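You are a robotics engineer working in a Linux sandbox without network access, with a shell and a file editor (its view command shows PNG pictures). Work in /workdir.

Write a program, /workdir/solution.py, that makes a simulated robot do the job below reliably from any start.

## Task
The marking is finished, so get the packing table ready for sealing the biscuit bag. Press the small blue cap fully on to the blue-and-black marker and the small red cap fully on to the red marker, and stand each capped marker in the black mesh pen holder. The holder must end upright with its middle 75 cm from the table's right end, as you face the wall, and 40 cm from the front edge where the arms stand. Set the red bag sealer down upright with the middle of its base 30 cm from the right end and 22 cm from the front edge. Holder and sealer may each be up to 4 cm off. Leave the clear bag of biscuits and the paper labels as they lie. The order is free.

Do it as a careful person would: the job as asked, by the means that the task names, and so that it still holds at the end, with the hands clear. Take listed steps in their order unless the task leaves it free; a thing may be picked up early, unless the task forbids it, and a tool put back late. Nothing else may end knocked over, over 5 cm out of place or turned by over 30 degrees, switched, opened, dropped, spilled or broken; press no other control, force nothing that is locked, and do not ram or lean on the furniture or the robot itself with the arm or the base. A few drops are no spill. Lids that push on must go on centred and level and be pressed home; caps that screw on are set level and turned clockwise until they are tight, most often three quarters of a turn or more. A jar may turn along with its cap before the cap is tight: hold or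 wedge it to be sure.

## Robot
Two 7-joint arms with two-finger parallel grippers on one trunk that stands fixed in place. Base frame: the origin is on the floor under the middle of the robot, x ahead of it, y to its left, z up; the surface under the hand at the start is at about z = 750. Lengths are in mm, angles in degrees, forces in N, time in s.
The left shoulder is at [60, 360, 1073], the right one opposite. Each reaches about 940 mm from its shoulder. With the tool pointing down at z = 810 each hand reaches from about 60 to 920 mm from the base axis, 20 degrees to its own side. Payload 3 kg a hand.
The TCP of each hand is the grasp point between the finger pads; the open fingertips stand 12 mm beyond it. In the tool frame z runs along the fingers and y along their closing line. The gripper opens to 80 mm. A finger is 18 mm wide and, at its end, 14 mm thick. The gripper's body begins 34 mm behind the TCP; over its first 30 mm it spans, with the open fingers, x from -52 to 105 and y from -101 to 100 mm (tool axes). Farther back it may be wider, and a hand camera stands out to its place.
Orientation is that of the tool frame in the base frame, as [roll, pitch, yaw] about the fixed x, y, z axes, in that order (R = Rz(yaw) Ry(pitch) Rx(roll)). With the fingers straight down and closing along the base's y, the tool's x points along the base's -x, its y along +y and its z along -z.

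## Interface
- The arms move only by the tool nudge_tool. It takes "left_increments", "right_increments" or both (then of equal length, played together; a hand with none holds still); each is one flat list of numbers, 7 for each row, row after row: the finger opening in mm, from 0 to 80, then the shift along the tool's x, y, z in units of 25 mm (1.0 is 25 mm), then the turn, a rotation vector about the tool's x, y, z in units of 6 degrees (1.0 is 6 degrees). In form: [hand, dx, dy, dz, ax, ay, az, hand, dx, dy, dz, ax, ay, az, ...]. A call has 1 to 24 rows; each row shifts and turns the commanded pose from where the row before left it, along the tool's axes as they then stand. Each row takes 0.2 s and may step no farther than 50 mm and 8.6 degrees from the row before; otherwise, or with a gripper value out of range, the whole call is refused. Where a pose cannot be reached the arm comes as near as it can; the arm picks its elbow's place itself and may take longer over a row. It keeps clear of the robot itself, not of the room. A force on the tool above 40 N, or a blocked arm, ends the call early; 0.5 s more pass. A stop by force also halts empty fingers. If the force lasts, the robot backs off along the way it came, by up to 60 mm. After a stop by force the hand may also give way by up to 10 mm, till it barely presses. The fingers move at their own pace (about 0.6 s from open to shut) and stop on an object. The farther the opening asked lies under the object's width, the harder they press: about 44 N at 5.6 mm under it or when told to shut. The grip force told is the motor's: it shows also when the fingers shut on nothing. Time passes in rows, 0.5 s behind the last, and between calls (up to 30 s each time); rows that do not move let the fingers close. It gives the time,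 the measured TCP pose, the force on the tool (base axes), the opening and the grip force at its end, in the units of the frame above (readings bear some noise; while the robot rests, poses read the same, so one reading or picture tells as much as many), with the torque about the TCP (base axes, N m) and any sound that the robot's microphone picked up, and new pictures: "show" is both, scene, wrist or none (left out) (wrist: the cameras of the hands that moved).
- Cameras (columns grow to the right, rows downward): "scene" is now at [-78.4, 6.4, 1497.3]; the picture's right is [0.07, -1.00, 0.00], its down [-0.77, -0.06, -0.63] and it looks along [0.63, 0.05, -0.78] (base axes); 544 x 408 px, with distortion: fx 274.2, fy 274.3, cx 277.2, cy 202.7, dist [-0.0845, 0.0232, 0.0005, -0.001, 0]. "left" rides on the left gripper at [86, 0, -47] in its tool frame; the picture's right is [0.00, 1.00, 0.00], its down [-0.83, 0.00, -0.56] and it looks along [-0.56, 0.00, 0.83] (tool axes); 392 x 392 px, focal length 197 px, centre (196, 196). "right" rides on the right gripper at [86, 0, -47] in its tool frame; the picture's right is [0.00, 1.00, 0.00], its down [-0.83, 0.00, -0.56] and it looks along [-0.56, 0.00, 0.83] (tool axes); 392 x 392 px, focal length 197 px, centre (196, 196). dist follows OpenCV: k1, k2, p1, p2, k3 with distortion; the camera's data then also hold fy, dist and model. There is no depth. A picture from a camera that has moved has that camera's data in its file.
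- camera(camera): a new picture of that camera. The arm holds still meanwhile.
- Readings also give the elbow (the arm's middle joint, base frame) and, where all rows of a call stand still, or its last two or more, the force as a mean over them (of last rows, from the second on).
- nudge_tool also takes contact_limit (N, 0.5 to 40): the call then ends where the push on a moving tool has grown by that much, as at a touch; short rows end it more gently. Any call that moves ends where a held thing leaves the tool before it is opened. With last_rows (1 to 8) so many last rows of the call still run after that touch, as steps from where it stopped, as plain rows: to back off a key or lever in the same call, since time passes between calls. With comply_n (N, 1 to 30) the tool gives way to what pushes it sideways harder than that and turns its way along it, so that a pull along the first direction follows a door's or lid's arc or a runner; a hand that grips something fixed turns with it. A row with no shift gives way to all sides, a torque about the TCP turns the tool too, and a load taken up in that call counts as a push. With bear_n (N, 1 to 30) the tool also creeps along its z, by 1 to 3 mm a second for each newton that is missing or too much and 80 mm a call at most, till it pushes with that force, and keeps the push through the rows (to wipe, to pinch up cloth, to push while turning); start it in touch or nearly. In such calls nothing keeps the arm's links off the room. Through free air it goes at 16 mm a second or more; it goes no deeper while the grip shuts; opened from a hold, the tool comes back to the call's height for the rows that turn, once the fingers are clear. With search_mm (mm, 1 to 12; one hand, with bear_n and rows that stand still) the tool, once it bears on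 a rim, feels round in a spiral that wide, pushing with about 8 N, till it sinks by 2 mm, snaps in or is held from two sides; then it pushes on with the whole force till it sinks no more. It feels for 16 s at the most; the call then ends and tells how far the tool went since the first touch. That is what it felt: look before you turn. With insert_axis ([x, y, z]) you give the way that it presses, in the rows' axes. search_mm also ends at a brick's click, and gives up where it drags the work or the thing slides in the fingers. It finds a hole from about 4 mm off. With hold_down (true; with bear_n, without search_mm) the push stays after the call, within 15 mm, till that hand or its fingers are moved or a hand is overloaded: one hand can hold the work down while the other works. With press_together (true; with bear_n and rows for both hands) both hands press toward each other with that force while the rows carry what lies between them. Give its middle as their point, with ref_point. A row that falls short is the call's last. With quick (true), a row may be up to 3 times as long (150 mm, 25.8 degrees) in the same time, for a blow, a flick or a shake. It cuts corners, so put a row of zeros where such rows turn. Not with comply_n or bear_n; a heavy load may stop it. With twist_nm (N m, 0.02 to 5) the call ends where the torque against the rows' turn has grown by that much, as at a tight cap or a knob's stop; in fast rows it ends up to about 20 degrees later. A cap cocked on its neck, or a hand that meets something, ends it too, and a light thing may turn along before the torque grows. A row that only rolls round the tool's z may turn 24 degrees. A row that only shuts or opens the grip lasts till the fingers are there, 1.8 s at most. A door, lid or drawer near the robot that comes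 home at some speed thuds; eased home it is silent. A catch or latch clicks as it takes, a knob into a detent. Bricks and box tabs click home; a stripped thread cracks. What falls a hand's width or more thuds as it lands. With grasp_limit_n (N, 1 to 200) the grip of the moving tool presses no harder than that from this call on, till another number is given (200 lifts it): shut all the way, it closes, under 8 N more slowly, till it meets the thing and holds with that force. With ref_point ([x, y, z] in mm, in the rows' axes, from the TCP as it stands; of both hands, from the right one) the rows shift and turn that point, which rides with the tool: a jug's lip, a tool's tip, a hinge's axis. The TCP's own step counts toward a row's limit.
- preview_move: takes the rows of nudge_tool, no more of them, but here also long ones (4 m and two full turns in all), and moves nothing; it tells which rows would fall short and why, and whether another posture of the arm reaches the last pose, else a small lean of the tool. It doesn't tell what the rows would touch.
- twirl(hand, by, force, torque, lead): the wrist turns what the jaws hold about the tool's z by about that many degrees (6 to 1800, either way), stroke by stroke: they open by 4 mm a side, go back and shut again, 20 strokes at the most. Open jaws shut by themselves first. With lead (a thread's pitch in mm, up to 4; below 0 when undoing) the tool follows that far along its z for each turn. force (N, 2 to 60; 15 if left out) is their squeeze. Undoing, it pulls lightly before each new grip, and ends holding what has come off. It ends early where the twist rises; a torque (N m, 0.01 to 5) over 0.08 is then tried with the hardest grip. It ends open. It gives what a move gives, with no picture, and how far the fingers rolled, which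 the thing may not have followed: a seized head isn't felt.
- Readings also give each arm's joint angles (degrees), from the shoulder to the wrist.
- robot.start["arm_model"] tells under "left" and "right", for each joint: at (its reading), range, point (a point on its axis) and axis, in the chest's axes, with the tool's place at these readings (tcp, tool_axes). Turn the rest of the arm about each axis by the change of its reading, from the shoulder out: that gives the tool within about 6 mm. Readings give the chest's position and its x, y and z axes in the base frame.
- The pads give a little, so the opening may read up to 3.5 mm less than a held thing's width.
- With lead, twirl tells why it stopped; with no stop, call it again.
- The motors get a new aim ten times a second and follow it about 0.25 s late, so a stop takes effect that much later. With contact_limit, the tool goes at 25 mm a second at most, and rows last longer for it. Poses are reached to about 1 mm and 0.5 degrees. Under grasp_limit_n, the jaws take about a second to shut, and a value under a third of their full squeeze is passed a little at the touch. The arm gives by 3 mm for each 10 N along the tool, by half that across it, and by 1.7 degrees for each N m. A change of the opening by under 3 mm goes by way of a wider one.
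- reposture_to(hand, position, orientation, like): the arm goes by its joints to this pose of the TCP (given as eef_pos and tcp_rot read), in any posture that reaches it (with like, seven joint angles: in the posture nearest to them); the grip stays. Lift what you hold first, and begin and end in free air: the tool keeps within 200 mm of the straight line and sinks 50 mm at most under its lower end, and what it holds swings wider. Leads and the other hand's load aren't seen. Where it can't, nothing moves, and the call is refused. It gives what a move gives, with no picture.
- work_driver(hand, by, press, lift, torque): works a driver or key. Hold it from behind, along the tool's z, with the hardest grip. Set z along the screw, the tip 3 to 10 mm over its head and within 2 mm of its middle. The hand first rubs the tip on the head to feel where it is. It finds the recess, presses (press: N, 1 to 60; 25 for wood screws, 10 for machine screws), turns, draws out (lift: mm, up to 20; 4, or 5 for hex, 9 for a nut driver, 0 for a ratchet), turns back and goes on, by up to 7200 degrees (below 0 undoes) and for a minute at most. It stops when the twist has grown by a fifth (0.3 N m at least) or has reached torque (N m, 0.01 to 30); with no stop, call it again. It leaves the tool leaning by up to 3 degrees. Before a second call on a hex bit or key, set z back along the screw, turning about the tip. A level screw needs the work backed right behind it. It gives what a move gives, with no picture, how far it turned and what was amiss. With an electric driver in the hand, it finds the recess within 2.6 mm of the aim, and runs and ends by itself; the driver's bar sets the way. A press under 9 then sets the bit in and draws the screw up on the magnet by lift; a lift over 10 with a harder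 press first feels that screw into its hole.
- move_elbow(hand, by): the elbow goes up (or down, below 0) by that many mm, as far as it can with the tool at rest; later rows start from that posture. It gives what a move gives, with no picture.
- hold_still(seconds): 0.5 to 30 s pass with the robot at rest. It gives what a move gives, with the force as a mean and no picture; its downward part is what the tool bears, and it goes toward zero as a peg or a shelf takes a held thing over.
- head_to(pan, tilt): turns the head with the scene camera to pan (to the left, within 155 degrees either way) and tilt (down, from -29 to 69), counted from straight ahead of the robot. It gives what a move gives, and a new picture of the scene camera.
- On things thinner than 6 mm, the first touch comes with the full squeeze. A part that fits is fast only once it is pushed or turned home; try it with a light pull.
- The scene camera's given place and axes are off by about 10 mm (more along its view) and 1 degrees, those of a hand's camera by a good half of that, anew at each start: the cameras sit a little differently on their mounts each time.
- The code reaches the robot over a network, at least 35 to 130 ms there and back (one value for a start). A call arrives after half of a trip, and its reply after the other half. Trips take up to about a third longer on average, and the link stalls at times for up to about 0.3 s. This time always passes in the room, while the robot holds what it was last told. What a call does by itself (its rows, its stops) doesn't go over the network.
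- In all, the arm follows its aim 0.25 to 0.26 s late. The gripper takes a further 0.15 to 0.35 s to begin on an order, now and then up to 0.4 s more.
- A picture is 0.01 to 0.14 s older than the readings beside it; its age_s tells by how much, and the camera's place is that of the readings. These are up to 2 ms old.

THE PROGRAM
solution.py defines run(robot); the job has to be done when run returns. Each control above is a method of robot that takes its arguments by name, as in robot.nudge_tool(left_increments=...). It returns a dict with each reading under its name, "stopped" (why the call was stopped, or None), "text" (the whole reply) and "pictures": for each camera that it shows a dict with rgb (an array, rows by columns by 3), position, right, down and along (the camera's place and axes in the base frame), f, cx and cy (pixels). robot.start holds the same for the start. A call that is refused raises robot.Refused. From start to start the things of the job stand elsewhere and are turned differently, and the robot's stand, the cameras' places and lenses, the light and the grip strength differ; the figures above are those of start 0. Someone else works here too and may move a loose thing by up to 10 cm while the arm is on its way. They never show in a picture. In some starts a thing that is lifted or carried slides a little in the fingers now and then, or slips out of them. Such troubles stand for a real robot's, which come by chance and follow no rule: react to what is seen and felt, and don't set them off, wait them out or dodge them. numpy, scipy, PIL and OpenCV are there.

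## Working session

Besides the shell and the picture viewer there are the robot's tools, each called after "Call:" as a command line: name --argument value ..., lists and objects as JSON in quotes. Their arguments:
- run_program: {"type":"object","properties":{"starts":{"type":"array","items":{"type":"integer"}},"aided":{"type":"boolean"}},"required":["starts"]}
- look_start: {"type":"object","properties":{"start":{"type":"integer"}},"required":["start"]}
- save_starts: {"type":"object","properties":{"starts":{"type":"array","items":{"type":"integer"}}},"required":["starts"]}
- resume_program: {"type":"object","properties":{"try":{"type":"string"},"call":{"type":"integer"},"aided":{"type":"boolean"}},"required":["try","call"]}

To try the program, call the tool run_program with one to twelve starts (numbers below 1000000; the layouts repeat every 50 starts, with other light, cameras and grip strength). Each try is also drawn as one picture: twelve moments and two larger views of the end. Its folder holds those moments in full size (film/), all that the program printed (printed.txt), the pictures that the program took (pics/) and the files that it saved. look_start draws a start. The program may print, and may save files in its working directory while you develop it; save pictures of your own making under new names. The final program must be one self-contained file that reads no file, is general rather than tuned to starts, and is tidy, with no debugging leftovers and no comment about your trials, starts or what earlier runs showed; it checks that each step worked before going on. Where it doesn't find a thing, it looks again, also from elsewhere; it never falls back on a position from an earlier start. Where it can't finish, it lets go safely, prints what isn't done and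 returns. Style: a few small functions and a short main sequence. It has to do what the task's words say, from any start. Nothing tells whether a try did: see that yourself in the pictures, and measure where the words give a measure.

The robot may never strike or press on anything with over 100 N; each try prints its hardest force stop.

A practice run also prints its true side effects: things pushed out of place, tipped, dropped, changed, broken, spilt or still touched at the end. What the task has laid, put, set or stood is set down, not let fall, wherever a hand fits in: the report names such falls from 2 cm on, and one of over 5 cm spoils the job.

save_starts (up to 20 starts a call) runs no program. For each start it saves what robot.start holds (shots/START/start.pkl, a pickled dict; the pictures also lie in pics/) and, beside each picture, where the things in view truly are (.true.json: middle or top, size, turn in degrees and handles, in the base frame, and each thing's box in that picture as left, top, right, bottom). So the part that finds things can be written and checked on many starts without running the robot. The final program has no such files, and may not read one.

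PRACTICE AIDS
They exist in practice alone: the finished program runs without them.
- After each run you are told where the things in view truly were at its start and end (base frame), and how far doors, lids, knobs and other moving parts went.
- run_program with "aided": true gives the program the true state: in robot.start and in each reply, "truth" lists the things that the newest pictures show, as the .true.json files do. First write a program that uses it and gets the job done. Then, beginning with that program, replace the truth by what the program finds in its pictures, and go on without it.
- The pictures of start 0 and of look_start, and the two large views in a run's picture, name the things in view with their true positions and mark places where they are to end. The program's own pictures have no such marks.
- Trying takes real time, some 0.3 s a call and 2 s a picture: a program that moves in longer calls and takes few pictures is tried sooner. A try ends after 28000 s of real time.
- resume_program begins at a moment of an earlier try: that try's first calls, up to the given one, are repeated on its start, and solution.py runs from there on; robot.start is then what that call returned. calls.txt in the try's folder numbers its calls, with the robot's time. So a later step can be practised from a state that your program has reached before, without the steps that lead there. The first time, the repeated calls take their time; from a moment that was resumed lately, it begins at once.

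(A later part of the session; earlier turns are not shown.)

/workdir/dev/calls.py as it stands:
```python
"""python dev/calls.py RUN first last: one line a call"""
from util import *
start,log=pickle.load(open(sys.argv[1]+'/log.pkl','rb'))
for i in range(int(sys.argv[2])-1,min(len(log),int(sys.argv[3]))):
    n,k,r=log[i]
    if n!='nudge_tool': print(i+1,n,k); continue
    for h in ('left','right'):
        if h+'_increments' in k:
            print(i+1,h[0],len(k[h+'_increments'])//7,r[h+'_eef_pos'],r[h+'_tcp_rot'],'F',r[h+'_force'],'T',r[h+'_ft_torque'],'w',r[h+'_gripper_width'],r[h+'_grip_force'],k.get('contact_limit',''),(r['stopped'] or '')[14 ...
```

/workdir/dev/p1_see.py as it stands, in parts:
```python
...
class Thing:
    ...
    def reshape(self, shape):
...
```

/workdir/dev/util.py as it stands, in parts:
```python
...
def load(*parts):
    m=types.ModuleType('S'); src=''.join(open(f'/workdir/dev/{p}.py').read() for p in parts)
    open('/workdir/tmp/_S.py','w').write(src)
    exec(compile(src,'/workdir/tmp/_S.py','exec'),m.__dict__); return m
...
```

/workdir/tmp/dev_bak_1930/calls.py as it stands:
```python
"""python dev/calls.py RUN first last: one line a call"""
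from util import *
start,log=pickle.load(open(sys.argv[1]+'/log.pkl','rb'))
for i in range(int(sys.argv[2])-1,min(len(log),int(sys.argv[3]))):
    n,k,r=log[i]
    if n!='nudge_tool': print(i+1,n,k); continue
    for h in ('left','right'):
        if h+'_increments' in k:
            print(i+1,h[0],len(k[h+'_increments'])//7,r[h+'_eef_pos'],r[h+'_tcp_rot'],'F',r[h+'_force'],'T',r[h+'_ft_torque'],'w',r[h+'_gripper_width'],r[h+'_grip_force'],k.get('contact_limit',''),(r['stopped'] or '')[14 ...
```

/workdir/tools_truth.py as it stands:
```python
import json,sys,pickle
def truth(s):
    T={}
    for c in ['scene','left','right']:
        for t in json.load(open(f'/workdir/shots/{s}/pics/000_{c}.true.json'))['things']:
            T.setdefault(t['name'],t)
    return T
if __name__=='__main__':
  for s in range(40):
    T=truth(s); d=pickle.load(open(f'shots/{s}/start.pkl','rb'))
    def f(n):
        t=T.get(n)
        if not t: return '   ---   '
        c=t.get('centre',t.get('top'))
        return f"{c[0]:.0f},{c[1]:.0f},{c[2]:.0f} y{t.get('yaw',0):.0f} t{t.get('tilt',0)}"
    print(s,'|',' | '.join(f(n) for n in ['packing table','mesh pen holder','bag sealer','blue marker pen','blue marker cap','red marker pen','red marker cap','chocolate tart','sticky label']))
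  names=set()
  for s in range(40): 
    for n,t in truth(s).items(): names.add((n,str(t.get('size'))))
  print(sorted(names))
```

Call:
run_program --starts '[60,61,62,63,64,65,66,67,68,69]'

```text
start 60: the program ran to its end; ended at 280 s after 151 calls; force stops 0; side effects: none; picture: runs/029_start60/film.png
truly, at the start (base frame, mm): mesh pen holder middle [615.0, 324.0, 796.0], turned -117.0 degrees; packing table top [640.0, 50.0, 750.0], turned -90.0 degrees; blue marker pen middle [355.0, 130.0, 755.0], turned -90.0 degrees; red marker pen middle [485.0, -200.0, 755.0], turned -90.0 degrees; bag sealer middle [687.0, -262.0, 789.0], turned -68.0 degrees; sealer arm middle [661.0, -197.0, 920.0], turned to 0.1 degrees (shut 0.0, open 70.0); sticky label middle [520.0, 237.0, 752.0], turned -59.0 degrees; backing paper middle [520.0, 237.0, 750.0], turned -59.0 degrees; blue marker cap middle [550.0, 150.0, 763.0], turned -90.0 degrees; red marker cap middle [520.0, -150.0, 763.0], turned -90.0 degrees; pillow biscuit middle [490.0, 16.0, 767.0], turned 23.0 degrees; chocolate tart middle [504.0, 18.0, 756.0], turned -72.0 degrees; pillow biscuit middle [459.0, 21.0, 755.0], turned -69.0 degrees; pillow biscuit middle [477.0, 15.0, 755.0], turned 16.0 degrees; pillow biscuit middle [537.0, 4.0, 755.0], turned -52.0 degrees; pillow biscuit middle [484.0, -6.0, 765.0], turned 32.0 degrees
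truly, at the end (base frame, mm): mesh pen holder middle [696.0, 133.0, 796.0], turned -117.0 degrees; packing table top [640.0, 50.0, 750.0], turned -90.0 degrees; blue marker pen middle [684.0, 170.0, 818.0], turned -172.0 degrees; red marker pen middle [659.0, 122.0, 818.0], turned -9.0 degrees; bag sealer middle [518.0, -321.0, 789.0], turned -69.0 degrees; sealer arm middle [492.0, -256.0, 920.0], turned to 0.0 degrees (shut 0.0, open 70.0); blue marker cap middle [680.0, 184.0, 872.0], turned -80.0 degrees; sticky label middle [520.0, 237.0, 752.0], turned -59.0 degrees; sealer timer dial middle [563.0, -441.0, 780.0], turned to 77.1 degrees (shut 0.0, open 270.0); pillow biscuit middle [490.0, 16.0, 767.0], turned 23.0 degrees; pillow biscuit middle [459.0, 21.0, 755.0], turned -69.0 degrees; chocolate tart middle [504.0, 18.0, 756.0], turned -72.0 degrees; pillow biscuit middle [477.0, 15.0, 755.0], turned 16.0 degrees; pillow biscuit middle [484.0, -6.0, 765.0], turned 32.0 degrees; pillow biscuit middle [482.0, 0.0, 755.0], turned 27.0 degrees; pillow biscuit middle [537.0, 4.0, 755.0], turned -52.0 degrees
truly, parts that move: sealer arm turns from 0 (shut) to 70 (open) degrees: 0.1 at the start, 0 to 0.1 on the way, 0 at the end; sealer timer dial turns from 0 (shut) to 270 (open) degrees: 77.1 at the start, 77.1 to 77.1 on the way, 77.1 at the end
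The table is ready.
calls 151 pics 30 cpu 25

start 61: the program ran to its end; ended at 269 s after 143 calls; force stops 1, the hardest at 40 N; side effects: none; picture: runs/029_start61/film.png
truly, at the start (base frame, mm): mesh pen holder middle [688.0, 341.0, 796.0], turned 56.0 degrees; packing table top [690.0, 50.0, 750.0], turned -90.0 degrees; blue marker pen middle [405.0, 130.0, 755.0], turned -90.0 degrees; red marker pen middle [535.0, -200.0, 755.0], turned -90.0 degrees; bag sealer middle [775.0, -199.0, 789.0], turned 8.0 degrees; sealer arm middle [705.0, -209.0, 919.0], turned to 0.1 degrees (shut 0.0, open 70.0); red marker cap middle [570.0, -150.0, 763.0], turned -90.0 degrees; pillow biscuit middle [544.0, -56.0, 755.0], turned -102.0 degrees; chocolate tart middle [560.0, -32.0, 766.0], turned -33.0 degrees; sticky label middle [569.0, 237.0, 752.0], turned -59.0 degrees; pillow biscuit middle [534.0, -6.0, 765.0], turned 32.0 degrees; backing paper middle [569.0, 237.0, 750.0], turned -59.0 degrees; pillow biscuit middle [534.0, -17.0, 755.0], turned -3.0 degrees; pillow biscuit middle [584.0, -20.0, 755.0], turned -60.0 degrees; pillow biscuit middle [554.0, -10.0, 755.0], turned 20.0 degrees; pillow biscuit middle [540.0, 16.0, 767.0], turned 23.0 degrees
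truly, at the end (base frame, mm): mesh pen holder middle [750.0, 137.0, 796.0], turned 57.0 degrees; packing table top [690.0, 50.0, 750.0], turned -90.0 degrees; blue marker pen middle [712.0, 129.0, 818.0], turned 152.0 degrees; red marker pen middle [742.0, 174.0, 818.0], turned -17.0 degrees; bag sealer middle [566.0, -312.0, 789.0], turned 8.0 degrees; sealer arm middle [496.0, -322.0, 920.0], turned to -0.0 degrees (shut 0.0, open 70.0); sticky label middle [569.0, 237.0, 752.0], turned -59.0 degrees; red marker cap middle [740.0, 190.0, 871.0], turned -65.0 degrees; pillow biscuit middle [540.0, 16.0, 767.0], turned 23.0 degrees; pillow biscuit middle [544.0, -56.0, 755.0], turned -102.0 degrees; pillow biscuit middle [509.0, 21.0, 755.0], turned -69.0 degrees; chocolate tart middle [560.0, -32.0, 766.0], turned -33.0 degrees; pillow biscuit middle [527.0, 15.0, 755.0], turned 16.0 degrees; chocolate tart middle [554.0, 18.0, 756.0], turned -72.0 degrees
truly, parts that move: sealer arm turns from 0 (shut) to 70 (open) degrees: 0.1 at the start, -0 to 0.2 on the way, -0 at the end; sealer timer dial turns from 0 (shut) to 270 (open) degrees: 77.1 at the start, 77.1 to 77.1 on the way, 77.1 at the end
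78 STOP stopped in row 4 (right hand): the force on the tool passed its limit at 40 N (the readings are from after the stop); the commanded pose is now the measured one
The table is ready.
calls 143 pics 30 cpu 28

start 62: the program ran to its end; ended at 266 s after 139 calls; force stops 0; side effects: none; picture: runs/029_start62/film.png
truly, at the start (base frame, mm): mesh pen holder middle [730.0, 183.0, 796.0], turned 68.0 degrees; packing table top [740.0, 50.0, 750.0], turned -90.0 degrees; blue marker pen middle [455.0, 130.0, 755.0], turned -90.0 degrees; red marker pen middle [585.0, -200.0, 755.0], turned -90.0 degrees; bag sealer middle [721.0, -360.0, 789.0], turned -179.0 degrees; sealer arm middle [791.0, -359.0, 919.0], turned to 0.1 degrees (shut 0.0, open 70.0); sealer timer dial middle [593.0, -362.0, 780.0], turned to 77.1 degrees (shut 0.0, open 270.0); red marker cap middle [620.0, -150.0, 763.0], turned -90.0 degrees; pillow biscuit middle [594.0, -56.0, 755.0], turned -102.0 degrees; blue marker cap middle [650.0, 150.0, 763.0], turned -90.0 degrees; chocolate tart middle [610.0, -32.0, 766.0], turned -33.0 degrees; pillow biscuit middle [619.0, -39.0, 755.0], turned -11.0 degrees; sticky label middle [619.0, 237.0, 752.0], turned -59.0 degrees; backing paper middle [619.0, 237.0, 750.0], turned -59.0 degrees; pillow biscuit middle [599.0, -36.0, 755.0], turned -68.0 degrees; pillow biscuit middle [634.0, -20.0, 755.0], turned -60.0 degrees
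truly, at the end (base frame, mm): mesh pen holder middle [800.0, 137.0, 796.0], turned 67.0 degrees; packing table top [740.0, 50.0, 750.0], turned -90.0 degrees; blue marker pen middle [786.0, 173.0, 818.0], turned 174.0 degrees; red marker pen middle [765.0, 123.0, 817.0], turned -12.0 degrees; bag sealer middle [628.0, -315.0, 789.0], turned -180.0 degrees; sealer arm middle [699.0, -314.0, 920.0], turned to 0.0 degrees (shut 0.0, open 70.0); sealer timer dial middle [500.0, -316.0, 780.0], turned to 77.1 degrees (shut 0.0, open 270.0); sticky label middle [619.0, 237.0, 752.0], turned -59.0 degrees; blue marker cap middle [778.0, 187.0, 871.0], turned -77.0 degrees; red marker cap middle [749.0, 118.0, 871.0], turned -59.0 degrees; pillow biscuit middle [594.0, -56.0, 755.0], turned -102.0 degrees; chocolate tart middle [610.0, -32.0, 766.0], turned -33.0 degrees; pillow biscuit middle [559.0, 21.0, 755.0], turned -69.0 degrees; pillow biscuit middle [590.0, 16.0, 767.0], turned 23.0 degrees; pillow biscuit middle [634.0, -20.0, 755.0], turned -60.0 degrees
truly, parts that move: sealer arm turns from 0 (shut) to 70 (open) degrees: 0.1 at the start, -0 to 0.1 on the way, 0 at the end; sealer timer dial turns from 0 (shut) to 270 (open) degrees: 77.1 at the start, 77.1 to 77.1 on the way, 77.1 at the end; sealer switch pin slides from 0 (shut) to 5 (open) mm: -0 at the start, -0 to -0 on the way, -0 at the end
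The table is ready.
calls 139 pics 30 cpu 32

start 63: the program ran to its end; ended at 274 s after 139 calls; force stops 0; side effects: none; picture: runs/029_start63/film.png
truly, at the start (base frame, mm): mesh pen holder middle [747.0, 294.0, 796.0], turned -67.0 degrees; packing table top [740.0, 50.0, 750.0], turned -90.0 degrees; blue marker pen middle [455.0, 130.0, 755.0], turned -90.0 degrees; red marker pen middle [585.0, -200.0, 755.0], turned -90.0 degrees; bag sealer middle [838.0, -249.0, 789.0], turned -72.0 degrees; sealer arm middle [816.0, -182.0, 920.0], turned to 0.0 degrees (shut 0.0, open 70.0); red marker cap middle [620.0, -150.0, 763.0], turned -90.0 degrees; pillow biscuit middle [594.0, -56.0, 755.0], turned -102.0 degrees; chocolate tart middle [610.0, -32.0, 766.0], turned -33.0 degrees; pillow biscuit middle [584.0, -6.0, 765.0], turned 32.0 degrees; sticky label middle [620.0, 237.0, 752.0], turned -59.0 degrees; pillow biscuit middle [584.0, -17.0, 755.0], turned -3.0 degrees; pillow biscuit middle [634.0, -20.0, 755.0], turned -60.0 degrees; pillow biscuit middle [604.0, -10.0, 755.0], turned 20.0 degrees; pillow biscuit middle [590.0, 16.0, 767.0], turned 23.0 degrees; pillow biscuit middle [622.0, -5.0, 755.0], turned -2.0 degrees
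truly, at the end (base frame, mm): mesh pen holder middle [802.0, 133.0, 796.0], turned -67.0 degrees; packing table top [740.0, 50.0, 750.0], turned -90.0 degrees; blue marker pen middle [788.0, 97.0, 818.0], turned 155.0 degrees; red marker pen middle [767.0, 148.0, 818.0], turned 14.0 degrees; bag sealer middle [627.0, -329.0, 789.0], turned -71.0 degrees; sealer arm middle [604.0, -263.0, 920.0], turned to 0.1 degrees (shut 0.0, open 70.0); sticky label middle [620.0, 237.0, 752.0], turned -59.0 degrees; red marker cap middle [751.0, 152.0, 871.0], turned -59.0 degrees; pillow biscuit middle [594.0, -56.0, 755.0], turned -102.0 degrees; chocolate tart middle [610.0, -32.0, 766.0], turned -33.0 degrees; blue marker cap middle [782.0, 83.0, 872.0], turned -89.0 degrees; pillow biscuit middle [559.0, 20.0, 755.0], turned -69.0 degrees; pillow biscuit middle [590.0, 16.0, 767.0], turned 23.0 degrees
truly, parts that move: sealer arm turns from 0 (shut) to 70 (open) degrees: 0 at the start, 0 to 0.1 on the way, 0.1 at the end; sealer timer dial turns from 0 (shut) to 270 (open) degrees: 77.1 at the start, 77.1 to 77.1 on the way, 77.1 at the end; sealer switch pin slides from 0 (shut) to 5 (open) mm: -0 at the start, -0 to -0 on the way, -0 at the end
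94 hold red cap d [-1.5 10.4] 0.0 0.48 30
The table is ready.
calls 139 pics 30 cpu 32

start 64: the program ran to its end; ended at 282 s after 140 calls; force stops 0; side effects: none; picture: runs/029_start64/film.png
truly, at the start (base frame, mm): mesh pen holder middle [654.0, 328.0, 796.0], turned -92.0 degrees; packing table top [690.0, 50.0, 750.0], turned -90.0 degrees; blue marker pen middle [405.0, 130.0, 755.0], turned -90.0 degrees; red marker pen middle [535.0, -200.0, 755.0], turned -90.0 degrees; bag sealer middle [743.0, -309.0, 789.0], turned -43.0 degrees; sealer arm middle [692.0, -261.0, 919.0], turned to 0.1 degrees (shut 0.0, open 70.0); blue marker cap middle [600.0, 150.0, 763.0], turned -90.0 degrees; sticky label middle [570.0, 237.0, 752.0], turned -59.0 degrees; backing paper middle [570.0, 237.0, 750.0], turned -59.0 degrees; red marker cap middle [570.0, -150.0, 763.0], turned -90.0 degrees; pillow biscuit middle [540.0, 16.0, 767.0], turned 23.0 degrees; chocolate tart middle [554.0, 18.0, 756.0], turned -72.0 degrees; pillow biscuit middle [544.0, -56.0, 755.0], turned -102.0 degrees; pillow biscuit middle [587.0, 4.0, 755.0], turned -52.0 degrees; biscuit bag middle [607.0, 1.0, 755.0]; chocolate tart middle [560.0, -32.0, 766.0], turned -33.0 degrees
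truly, at the end (base frame, mm): mesh pen holder middle [748.0, 135.0, 796.0], turned -93.0 degrees; packing table top [690.0, 50.0, 750.0], turned -90.0 degrees; blue marker pen middle [723.0, 163.0, 818.0], turned 164.0 degrees; red marker pen middle [719.0, 109.0, 818.0], turned -19.0 degrees; bag sealer middle [575.0, -320.0, 791.0], turned -44.0 degrees; sealer arm middle [521.0, -271.0, 920.0], turned to -0.0 degrees (shut 0.0, open 70.0); blue marker cap middle [711.0, 175.0, 871.0], turned -89.0 degrees; sticky label middle [570.0, 237.0, 752.0], turned -59.0 degrees; red marker cap middle [708.0, 99.0, 872.0], turned -71.0 degrees; pillow biscuit middle [544.0, -56.0, 755.0], turned -102.0 degrees; pillow biscuit middle [540.0, 16.0, 767.0], turned 23.0 degrees; chocolate tart middle [560.0, -32.0, 766.0], turned -33.0 degrees; pillow biscuit middle [509.0, 21.0, 755.0], turned -69.0 degrees; pillow biscuit middle [527.0, 15.0, 755.0], turned 16.0 degrees; chocolate tart middle [554.0, 18.0, 756.0], turned -72.0 degrees; pillow biscuit middle [584.0, -20.0, 755.0], turned -60.0 degrees
truly, parts that move: sealer arm turns from 0 (shut) to 70 (open) degrees: 0.1 at the start, -0 to 0.6 on the way, -0 at the end; sealer timer dial turns from 0 (shut) to 270 (open) degrees: 77.1 at the start, 77.1 to 77.1 on the way, 77.1 at the end
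The table is ready.
calls 140 pics 30 cpu 25

start 65: the program ran to its end; ended at 257 s after 132 calls; force stops 0; side effects: none; picture: runs/029_start65/film.png
truly, at the start (base frame, mm): mesh pen holder middle [701.0, 300.0, 796.0], turned -13.0 degrees; packing table top [690.0, 100.0, 750.0], turned -90.0 degrees; blue marker pen middle [405.0, 180.0, 755.0], turned -90.0 degrees; red marker pen middle [535.0, -150.0, 755.0], turned -90.0 degrees; bag sealer middle [728.0, -182.0, 789.0], turned 95.0 degrees; sealer arm middle [735.0, -252.0, 919.0], turned to 0.1 degrees (shut 0.0, open 70.0); sticky label middle [570.0, 287.0, 752.0], turned -59.0 degrees; backing paper middle [570.0, 287.0, 750.0], turned -59.0 degrees; blue marker cap middle [600.0, 200.0, 763.0], turned -90.0 degrees; pillow biscuit middle [540.0, 66.0, 767.0], turned 23.0 degrees; pillow biscuit middle [509.0, 71.0, 755.0], turned -69.0 degrees; pillow biscuit middle [527.0, 65.0, 755.0], turned 16.0 degrees; chocolate tart middle [554.0, 68.0, 756.0], turned -72.0 degrees; pillow biscuit middle [534.0, 44.0, 765.0], turned 32.0 degrees; pillow biscuit middle [532.0, 50.0, 755.0], turned 27.0 degrees; red marker cap middle [570.0, -100.0, 763.0], turned -90.0 degrees
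truly, at the end (base frame, mm): mesh pen holder middle [750.0, 183.0, 796.0], turned -14.0 degrees; packing table top [690.0, 100.0, 750.0], turned -90.0 degrees; blue marker pen middle [717.0, 163.0, 818.0], turned 153.0 degrees; red marker pen middle [729.0, 216.0, 818.0], turned 5.0 degrees; bag sealer middle [571.0, -269.0, 789.0], turned 95.0 degrees; sealer arm middle [577.0, -339.0, 920.0], turned to -0.0 degrees (shut 0.0, open 70.0); red marker cap middle [722.0, 230.0, 872.0], turned -49.0 degrees; blue marker cap middle [704.0, 156.0, 872.0], turned -96.0 degrees; sticky label middle [570.0, 287.0, 752.0], turned -59.0 degrees; sealer timer dial middle [559.0, -142.0, 780.0], turned to 77.1 degrees (shut 0.0, open 270.0); pillow biscuit middle [540.0, 66.0, 767.0], turned 23.0 degrees; pillow biscuit middle [509.0, 71.0, 755.0], turned -69.0 degrees; pillow biscuit middle [527.0, 65.0, 755.0], turned 16.0 degrees; chocolate tart middle [554.0, 68.0, 756.0], turned -72.0 degrees; pillow biscuit middle [534.0, 44.0, 765.0], turned 32.0 degrees; pillow biscuit middle [532.0, 50.0, 755.0], turned 27.0 degrees
truly, parts that move: sealer arm turns from 0 (shut) to 70 (open) degrees: 0.1 at the start, -0 to 0.1 on the way, -0 at the end; sealer timer dial turns from 0 (shut) to 270 (open) degrees: 77.1 at the start, 77.1 to 77.1 on the way, 77.1 at the end; sealer switch pin slides from 0 (shut) to 5 (open) mm: -0 at the start, -0 to -0 on the way, -0 at the end
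The table is ready.
calls 132 pics 30 cpu 26

start 66: the program ran to its end; ended at 326 s after 167 calls; force stops 0; side effects: none; picture: runs/029_start66/film.png
truly, at the start (base frame, mm): mesh pen holder middle [676.0, 265.0, 796.0], turned 175.0 degrees; packing table top [690.0, 50.0, 750.0], turned -90.0 degrees; blue marker pen middle [404.0, 128.0, 755.0], turned -87.0 degrees; red marker pen middle [535.0, -200.0, 755.0], turned -90.0 degrees; bag sealer middle [808.0, -167.0, 789.0], turned 6.0 degrees; sealer arm middle [738.0, -175.0, 919.0], turned to 0.1 degrees (shut 0.0, open 70.0); red marker cap middle [570.0, -150.0, 763.0], turned -90.0 degrees; chocolate tart middle [560.0, -32.0, 766.0], turned -32.0 degrees; pillow biscuit middle [544.0, -56.0, 755.0], turned -102.0 degrees; pillow biscuit middle [584.0, -20.0, 755.0], turned -60.0 degrees; pillow biscuit middle [534.0, -6.0, 765.0], turned 32.0 degrees; pillow biscuit middle [534.0, -17.0, 755.0], turned -3.0 degrees; pillow biscuit middle [554.0, -10.0, 755.0], turned 20.0 degrees; pillow biscuit middle [572.0, -5.0, 755.0], turned -2.0 degrees; sticky label middle [570.0, 237.0, 752.0], turned -59.0 degrees; backing paper middle [570.0, 237.0, 750.0], turned -59.0 degrees
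truly, at the end (base frame, mm): mesh pen holder middle [749.0, 136.0, 796.0], turned 176.0 degrees; packing table top [690.0, 50.0, 750.0], turned -90.0 degrees; blue marker pen middle [724.0, 165.0, 818.0], turned 67.0 degrees; red marker pen middle [719.0, 110.0, 818.0], turned -19.0 degrees; bag sealer middle [568.0, -315.0, 789.0], turned 7.0 degrees; sealer arm middle [498.0, -323.0, 920.0], turned to -0.0 degrees (shut 0.0, open 70.0); blue marker cap middle [714.0, 177.0, 871.0], turned -90.0 degrees; sealer timer dial middle [695.0, -300.0, 780.0], turned to 77.1 degrees (shut 0.0, open 270.0); sticky label middle [570.0, 237.0, 752.0], turned -59.0 degrees; red marker cap middle [708.0, 101.0, 872.0], turned -73.0 degrees; chocolate tart middle [560.0, -33.0, 766.0], turned -33.0 degrees; pillow biscuit middle [543.0, -56.0, 755.0], turned -102.0 degrees; pillow biscuit middle [508.0, 22.0, 755.0], turned -79.0 degrees; pillow biscuit middle [536.0, 16.0, 760.0], turned 18.0 degrees; pillow biscuit middle [525.0, 16.0, 755.0], turned 11.0 degrees; chocolate tart middle [560.0, 21.0, 756.0], turned -76.0 degrees
truly, parts that move: sealer arm turns from 0 (shut) to 70 (open) degrees: 0.1 at the start, -0 to 0.2 on the way, -0 at the end; sealer timer dial turns from 0 (shut) to 270 (open) degrees: 77.1 at the start, 77.1 to 77.1 on the way, 77.1 at the end
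32 SETBACK the blue marker was missed do>do>cap_marker>fetch>pick
The table is ready.
calls 167 pics 35 cpu 36

start 67: the program ran to its end; ended at 283 s after 140 calls; force stops 0; side effects: none; picture: runs/029_start67/film.png
truly, at the start (base frame, mm): mesh pen holder middle [702.0, 279.0, 796.0], turned -31.0 degrees; packing table top [690.0, 50.0, 750.0], turned -90.0 degrees; blue marker pen middle [405.0, 130.0, 755.0], turned -90.0 degrees; red marker pen middle [535.0, -200.0, 755.0], turned -90.0 degrees; bag sealer middle [738.0, -234.0, 789.0], turned -116.0 degrees; sealer arm middle [769.0, -171.0, 919.0], turned to 0.1 degrees (shut 0.0, open 70.0); red marker cap middle [570.0, -150.0, 763.0], turned -90.0 degrees; sealer timer dial middle [682.0, -349.0, 780.0], turned to 77.1 degrees (shut 0.0, open 270.0); chocolate tart middle [560.0, -32.0, 766.0], turned -33.0 degrees; pillow biscuit middle [544.0, -56.0, 755.0], turned -102.0 degrees; pillow biscuit middle [549.0, -36.0, 755.0], turned -68.0 degrees; pillow biscuit middle [584.0, -20.0, 755.0], turned -60.0 degrees; pillow biscuit middle [534.0, -6.0, 765.0], turned 32.0 degrees; pillow biscuit middle [534.0, -17.0, 755.0], turned -3.0 degrees; pillow biscuit middle [554.0, -10.0, 755.0], turned 20.0 degrees; pillow biscuit middle [572.0, -5.0, 755.0], turned -2.0 degrees
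truly, at the end (base frame, mm): mesh pen holder middle [749.0, 134.0, 796.0], turned -31.0 degrees; packing table top [690.0, 50.0, 750.0], turned -90.0 degrees; blue marker pen middle [712.0, 125.0, 818.0], turned 163.0 degrees; red marker pen middle [740.0, 171.0, 818.0], turned -6.0 degrees; bag sealer middle [565.0, -325.0, 789.0], turned -116.0 degrees; sealer arm middle [596.0, -262.0, 919.0], turned to 0.2 degrees (shut 0.0, open 70.0); sticky label middle [570.0, 237.0, 752.0], turned -59.0 degrees; red marker cap middle [736.0, 186.0, 872.0], turned -66.0 degrees; sealer timer dial middle [509.0, -440.0, 780.0], turned to 77.1 degrees (shut 0.0, open 270.0); pillow biscuit middle [540.0, 16.0, 767.0], turned 23.0 degrees; pillow biscuit middle [509.0, 21.0, 755.0], turned -69.0 degrees; pillow biscuit middle [544.0, -56.0, 755.0], turned -102.0 degrees; chocolate tart middle [560.0, -32.0, 766.0], turned -33.0 degrees; pillow biscuit middle [527.0, 15.0, 755.0], turned 16.0 degrees; chocolate tart middle [554.0, 18.0, 756.0], turned -72.0 degrees; pillow biscuit middle [534.0, -6.0, 765.0], turned 32.0 degrees
truly, parts that move: sealer arm turns from 0 (shut) to 70 (open) degrees: 0.1 at the start, -0 to 0.3 on the way, 0.2 at the end; sealer timer dial turns from 0 (shut) to 270 (open) degrees: 77.1 at the start, 77.1 to 77.1 on the way, 77.1 at the end; sealer switch pin slides from 0 (shut) to 5 (open) mm: -0 at the start, -0 to -0 on the way, -0 at the end
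The table is ready.
calls 140 pics 30 cpu 28

start 68: the program ran to its end; ended at 261 s after 135 calls; force stops 0; side effects: none; picture: runs/029_start68/film.png
truly, at the start (base frame, mm): mesh pen holder middle [659.0, 278.0, 796.0], turned 11.0 degrees; packing table top [640.0, 100.0, 750.0], turned -90.0 degrees; blue marker pen middle [355.0, 180.0, 755.0], turned -90.0 degrees; red marker pen middle [485.0, -150.0, 755.0], turned -90.0 degrees; bag sealer middle [630.0, -349.0, 789.0], turned -149.0 degrees; sealer arm middle [690.0, -313.0, 919.0], turned to 0.1 degrees (shut 0.0, open 70.0); red marker cap middle [520.0, -100.0, 763.0], turned -90.0 degrees; blue marker cap middle [550.0, 200.0, 763.0], turned -90.0 degrees; sticky label middle [520.0, 287.0, 752.0], turned -59.0 degrees; pillow biscuit middle [490.0, 66.0, 767.0], turned 23.0 degrees; pillow biscuit middle [459.0, 71.0, 755.0], turned -69.0 degrees; chocolate tart middle [504.0, 68.0, 756.0], turned -72.0 degrees; pillow biscuit middle [484.0, 44.0, 765.0], turned 32.0 degrees; pillow biscuit middle [477.0, 65.0, 755.0], turned 16.0 degrees; sealer timer dial middle [520.0, -415.0, 780.0], turned to 77.1 degrees (shut 0.0, open 270.0); pillow biscuit middle [482.0, 50.0, 755.0], turned 27.0 degrees
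truly, at the end (base frame, mm): mesh pen holder middle [697.0, 186.0, 796.0], turned 12.0 degrees; packing table top [640.0, 100.0, 750.0], turned -90.0 degrees; blue marker pen middle [665.0, 207.0, 818.0], turned -180.0 degrees; red marker pen middle [676.0, 153.0, 818.0], turned -32.0 degrees; bag sealer middle [508.0, -269.0, 789.0], turned -149.0 degrees; sealer arm middle [568.0, -233.0, 919.0], turned to 0.2 degrees (shut 0.0, open 70.0); blue marker cap middle [652.0, 215.0, 872.0], turned -73.0 degrees; red marker cap middle [668.0, 141.0, 872.0], turned -84.0 degrees; sticky label middle [520.0, 287.0, 752.0], turned -59.0 degrees; pillow biscuit middle [490.0, 66.0, 767.0], turned 23.0 degrees; pillow biscuit middle [459.0, 71.0, 755.0], turned -69.0 degrees; chocolate tart middle [504.0, 68.0, 756.0], turned -72.0 degrees; pillow biscuit middle [477.0, 65.0, 755.0], turned 16.0 degrees; pillow biscuit middle [484.0, 44.0, 765.0], turned 32.0 degrees; sealer timer dial middle [398.0, -335.0, 780.0], turned to 77.1 degrees (shut 0.0, open 270.0); pillow biscuit middle [482.0, 50.0, 755.0], turned 27.0 degrees
truly, parts that move: sealer arm turns from 0 (shut) to 70 (open) degrees: 0.1 at the start, -0 to 0.2 on the way, 0.2 at the end; sealer timer dial turns from 0 (shut) to 270 (open) degrees: 77.1 at the start, 77.1 to 77.1 on the way, 77.1 at the end; sealer switch pin slides from 0 (shut) to 5 (open) mm: -0 at the start, -0 to -0 on the way, -0 at the end
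The table is ready.
calls 135 pics 30 cpu 26

start 69: the program ran to its end; ended at 267 s after 146 calls; force stops 0; side effects: none; picture: runs/029_start69/film.png
truly, at the start (base frame, mm): mesh pen holder middle [689.0, 356.0, 796.0], turned 11.0 degrees; packing table top [690.0, 100.0, 750.0], turned -90.0 degrees; blue marker pen middle [405.0, 180.0, 755.0], turned -90.0 degrees; red marker pen middle [535.0, -150.0, 755.0], turned -90.0 degrees; bag sealer middle [711.0, -289.0, 789.0], turned -107.0 degrees; sealer arm middle [731.0, -222.0, 919.0], turned to 0.1 degrees (shut 0.0, open 70.0); red marker cap middle [570.0, -100.0, 763.0], turned -90.0 degrees; pillow biscuit middle [544.0, -6.0, 755.0], turned -102.0 degrees; chocolate tart middle [560.0, 18.0, 766.0], turned -33.0 degrees; pillow biscuit middle [549.0, 14.0, 755.0], turned -68.0 degrees; pillow biscuit middle [534.0, 44.0, 765.0], turned 32.0 degrees; pillow biscuit middle [534.0, 33.0, 755.0], turned -3.0 degrees; pillow biscuit middle [584.0, 30.0, 755.0], turned -60.0 degrees; pillow biscuit middle [554.0, 40.0, 755.0], turned 20.0 degrees; sticky label middle [570.0, 287.0, 752.0], turned -59.0 degrees; pillow biscuit middle [572.0, 45.0, 755.0], turned -2.0 degrees
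truly, at the end (base frame, mm): mesh pen holder middle [750.0, 182.0, 796.0], turned 11.0 degrees; packing table top [690.0, 100.0, 750.0], turned -90.0 degrees; blue marker pen middle [718.0, 204.0, 818.0], turned -166.0 degrees; red marker pen middle [729.0, 150.0, 818.0], turned 2.0 degrees; bag sealer middle [570.0, -275.0, 789.0], turned -107.0 degrees; sealer arm middle [590.0, -210.0, 919.0], turned to 1.1 degrees (shut 0.0, open 70.0); blue marker cap middle [706.0, 213.0, 872.0], turned -74.0 degrees; sticky label middle [570.0, 287.0, 752.0], turned -59.0 degrees; red marker cap middle [720.0, 138.0, 872.0], turned -55.0 degrees; sealer timer dial middle [533.0, -398.0, 780.0], turned to 77.1 degrees (shut 0.0, open 270.0); pillow biscuit middle [540.0, 66.0, 767.0], turned 23.0 degrees; pillow biscuit middle [509.0, 71.0, 755.0], turned -69.0 degrees; pillow biscuit middle [527.0, 65.0, 755.0], turned 16.0 degrees; chocolate tart middle [554.0, 68.0, 756.0], turned -72.0 degrees; pillow biscuit middle [534.0, 44.0, 765.0], turned 32.0 degrees; pillow biscuit middle [554.0, 40.0, 755.0], turned 20.0 degrees
truly, parts that move: sealer arm turns from 0 (shut) to 70 (open) degrees: 0.1 at the start, -0 to 1.1 on the way, 1.1 at the end; sealer timer dial turns from 0 (shut) to 270 (open) degrees: 77.1 at the start, 77.1 to 77.1 on the way, 77.1 at the end; sealer switch pin slides from 0 (shut) to 5 (open) mm: -0 at the start, -0 to -0 on the way, -0 at the end
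The table is ready.
calls 146 pics 30 cpu 24
```

```bash
cd /workdir/dev; python calls.py ../runs/029_start61 72 82; python - <<'EOF'
import pickle,numpy as np
s,log=pickle.load(open('../runs/029_start61/log.pkl','rb'))
for n in (77,78):
    print(np.reshape(log[n-1][1]['right_increments'],(-1,7)).round(3)[-5:]); print(log[n-1][2]['text'][:700])
EOF
cat > t_touch.py <<'EOF'
from util import *
for f in sorted(glob.glob('../runs/02[89]*/log.pkl')+glob.glob('../runs/03*/log.pkl')):
    s,log=pickle.load(open(f,'rb')); out=[]
    for i,(n,k,r) in enumerate(log):
        if n=='nudge_tool' and 'right_increments' in k and k.get('contact_limit')==3 and r['right_eef_pos'][2]<770:
            out.append(f"{r['right_eef_pos'][2]}/{r['right_force'][2]}{'!' if r['stopped'] else ''}")
        if n=='nudge_tool' and 'right_increments' in k and k['right_increments'][0]==0 and r['right_eef_pos'][2]<770: out.append(f"g{r['right_eef_pos'][2]}/{r['right_force'][2]} w{r['right_gripper_width']} |")
    print(f[8:19],*out)
EOF
python t_touch.py
```

```text
72 l 1 [520.7, 400.3, 1099.1] [179.8, -0.1, 135.0] F [-0.8, 0.0, 0.8] T [0.04, -0.01, -0.02] w 25.6 0.2  
73 r 19 [538.1, -196.2, 831.8] [179.9, -0.1, 179.6] F [-1.0, 0.1, 0.8] T [0.0, 0.0, -0.01] w 20.9 0.1  
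74 camera {'camera': 'right'}
75 r 2 [537.7, -202.5, 791.7] [179.9, 0.1, -179.8] F [0.8, -0.8, -0.2] T [0.04, -0.05, 0.02] w 20.9 0.1  
76 r 1 [536.3, -200.1, 790.3] [-180.0, 0.2, -179.8] F [0.3, 0.3, 0.6] T [0.0, -0.03, 0.02] w 20.9 0.0  
77 r 18 [537.5, -200.5, 764.2] [-180.0, 0.2, -179.8] F [0.6, 0.4, 0.7] T [0.02, 0.02, -0.02] w 20.9 0.1 3 
78 r 4 [536.4, -200.7, 762.4] [180.0, -0.3, -179.8] F [0.2, 0.4, 0.8] T [0.02, -0.04, 0.0] w 20.9 0.1 3  4 (right hand): the force on the tool passed 
79 r 5 [536.4, -200.7, 762.4] [180.0, -0.3, -179.8] F [0.8, -0.4, 0.0] T [0.04, 0.0, 0.02] w 8.7 23.4  
80 r 3 [537.1, -199.6, 783.7] [180.0, -0.3, -179.8] F [-0.1, -0.1, -0.6] T [0.01, 0.03, 0.01] w 8.7 23.0  
81 r 6 [519.7, -401.1, 814.7] [-180.0, -0.2, -135.4] F [0.5, 0.3, -1.2] T [0.03, 0.0, 0.0] w 8.7 23.0  
82 l 21 [569.7, -152.2, 840.1] [-179.9, 0.1, 139.9] F [-0.8, 0.2, 1.1] T [0.0, -0.01, -0.04] w 28.5 0.0  
[[ 2.1e+01 -0.0e+00  0.0e+00  2.0e-02  0.0e+00  0.0e+00 -0.0e+00]
 [ 2.1e+01 -0.0e+00  0.0e+00  2.0e-02  0.0e+00  0.0e+00 -0.0e+00]
 [ 2.1e+01 -0.0e+00  0.0e+00  2.0e-02  0.0e+00  0.0e+00 -0.0e+00]
 [ 2.1e+01 -0.0e+00  0.0e+00  2.0e-02  0.0e+00  0.0e+00 -0.0e+00]
 [ 2.1e+01 -0.0e+00  0.0e+00  2.0e-02  0.0e+00  0.0e+00 -0.0e+00]]
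clock: 152.4
left_eef_pos: [520.8, 400.3, 1099.0]
left_tcp_rot: [179.7, -0.1, 135.0]
left_force: [0.7, -0.1, 0.1]
left_ft_torque: [0.01, 0.03, 0.01]
left_gripper_width: 25.6
left_grip_force: 0.1
left_joint angles: [-23.6, -16.7, 17.3, 131.8, 5.2, 64.2, -54.2]
left_elbow: [57.9, 331.5, 1397.4]
right_eef_pos: [537.5, -200.5, 764.2]
right_tcp_rot: [-180.0, 0.2, -179.8]
right_force: [0.6, 0.4, 0.7]
right_ft_torque: [0.02, 0.02, -0.02]
right_gripper_width: 20.9
right_grip_force: 0.1
right_joint angles: [20.2, 28.1, -1.4, 134.6, 2.1, 17.1, 16.7]
right_elbow: [269.6, -284.8, 1312.0]
right joints allow a turn about the tool's z of: [140.0, -270.0]
chest position: [-0.1, -0.1, 1072.8]
chest axes: [[1
[[2.1e+01 7.0e-03 4.0e-03 1.5e-02 0.0e+00 8.0e-03 3.0e-03]
 [2.1e+01 7.0e-03 4.0e-03 1.5e-02 0.0e+00 8.0e-03 3.0e-03]
 [2.1e+01 7.0e-03 4.0e-03 1.5e-02 0.0e+00 8.0e-03 3.0e-03]
 [2.1e+01 7.0e-03 4.0e-03 1.5e-02 0.0e+00 8.0e-03 3.0e-03]]
clock: 153.7
left_eef_pos: [520.8, 400.3, 1099.0]
left_tcp_rot: [179.7, -0.1, 135.0]
left_force: [-0.4, 0.4, 0.3]
left_ft_torque: [0.0, 0.0, -0.04]
left_gripper_width: 25.6
left_grip_force: 0.0
left_joint angles: [-23.6, -16.7, 17.3, 131.8, 5.2, 64.2, -54.2]
left_elbow: [57.9, 331.5, 1397.4]
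right_eef_pos: [536.4, -200.7, 762.4]
right_tcp_rot: [180.0, -0.3, -179.8]
right_force: [0.2, 0.4, 0.8]
right_ft_torque: [0.02, -0.04, 0.0]
right_gripper_width: 20.9
right_grip_force: 0.1
right_joint angles: [20.1, 28.3, -1.2, 134.4, 2.3, 17.6, 16.6]
right_elbow: [272.4, -282.1, 1308.9]
right joints allow a turn about the tool's z of: [140.0, -270.0]
chest position: [-0.1, -0.1, 1072.8]
chest axes: [[1.0
028_start50 762.3/0.1! g762.3/-0.1 w8.8 | 762.8/0.0 763.2/-0.3 g763.2/-0.6 w8.5 |
028_start51 763.2/0.2 762.3/0.5 g762.2/0.9 w8.4 | 763.0/-0.1 g763.0/0.8 w8.3 |
028_start52 763.4/0.0 762.6/-1.1 g762.5/-0.3 w8.2 | 766.7/0.2! g767.7/-0.2 w8.3 | g767.5/0.4 w8.3 | 762.8/0.4 g762.9/0.3 w8.8 |
028_start53 762.3/0.6! g762.3/0.1 w8.4 | 762.8/0.6 762.7/0.0 g762.6/-0.2 w8.5 |
028_start54 762.6/0.5 762.4/0.3! g762.4/-0.5 w8.7 | 762.9/0.8 763.4/-0.1 g763.4/-0.6 w8.8 |
028_start55 762.3/3.1 762.4/2.5! g762.6/2.9 w8.6 | 762.4/0.0! g762.4/-0.5 w9.0 |
028_start56 764.3/-0.9 762.4/0.6 g762.5/0.1 w8.9 | 764.0/0.3 762.5/0.2! g762.5/-0.8 w8.9 |
028_start57 762.9/-0.1 763.6/0.0 g763.6/-0.4 w8.7 | 764.2/0.6 762.5/-0.5 g762.5/0.5 w8.5 |
028_start58 763.8/0.6 762.6/0.5 g762.7/0.6 w8.2 | 763.6/0.9 762.4/0.4 g762.4/-0.7 w8.4 |
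028_start59 762.4/0.4 762.4/0.1 g763.4/1.0 w8.5 | 764.9/-0.1 764.0/-0.5! g763.9/0.3 w9.4 |
029_start60 762.8/0.4 762.5/0.7! g762.6/0.4 w8.8 | 762.5/0.0! g762.5/0.3 w8.9 |
029_start61 762.4/0.2 762.5/0.0! g762.5/0.2 w8.9 | 764.2/0.7 762.4/0.8! g762.4/0.0 w8.7 |
029_start62 763.2/-0.5 g763.2/-0.3 w8.6 | 762.5/-0.6 762.4/0.0 g762.4/-0.3 w8.7 |
029_start63 762.4/0.7! g762.4/-0.7 w8.5 | 762.4/2.0 g762.4/0.6 w8.7 |
029_start64 764.5/-0.2 763.3/-0.6 g763.1/0.0 w8.3 | 762.6/-0.2 g762.6/-0.4 w8.4 |
029_start65 762.5/0.3! g762.5/-0.8 w8.8 | 763.2/0.1 g763.2/0.3 w8.8 |
029_start66 766.8/1.0! g767.1/0.6 w8.3 | g767.0/0.6 w8.3 | 762.9/1.0 763.0/0.6 g763.1/0.7 w8.2 | 762.8/0.3 762.7/0.6 g762.8/0.6 w8.6 |
029_start67 763.2/0.7 g763.3/0.2 w8.7 | 762.2/0.4! g762.2/0.0 w8.5 |
029_start68 763.0/-0.2 g762.8/0.2 w8.4 | 762.4/0.7 g762.4/-0.1 w8.5 |
029_start69 762.9/0.3 762.4/0.4! g762.4/-0.2 w9.1 | 762.7/0.0 762.5/0.0! g762.5/0.9 w8.6 |
```

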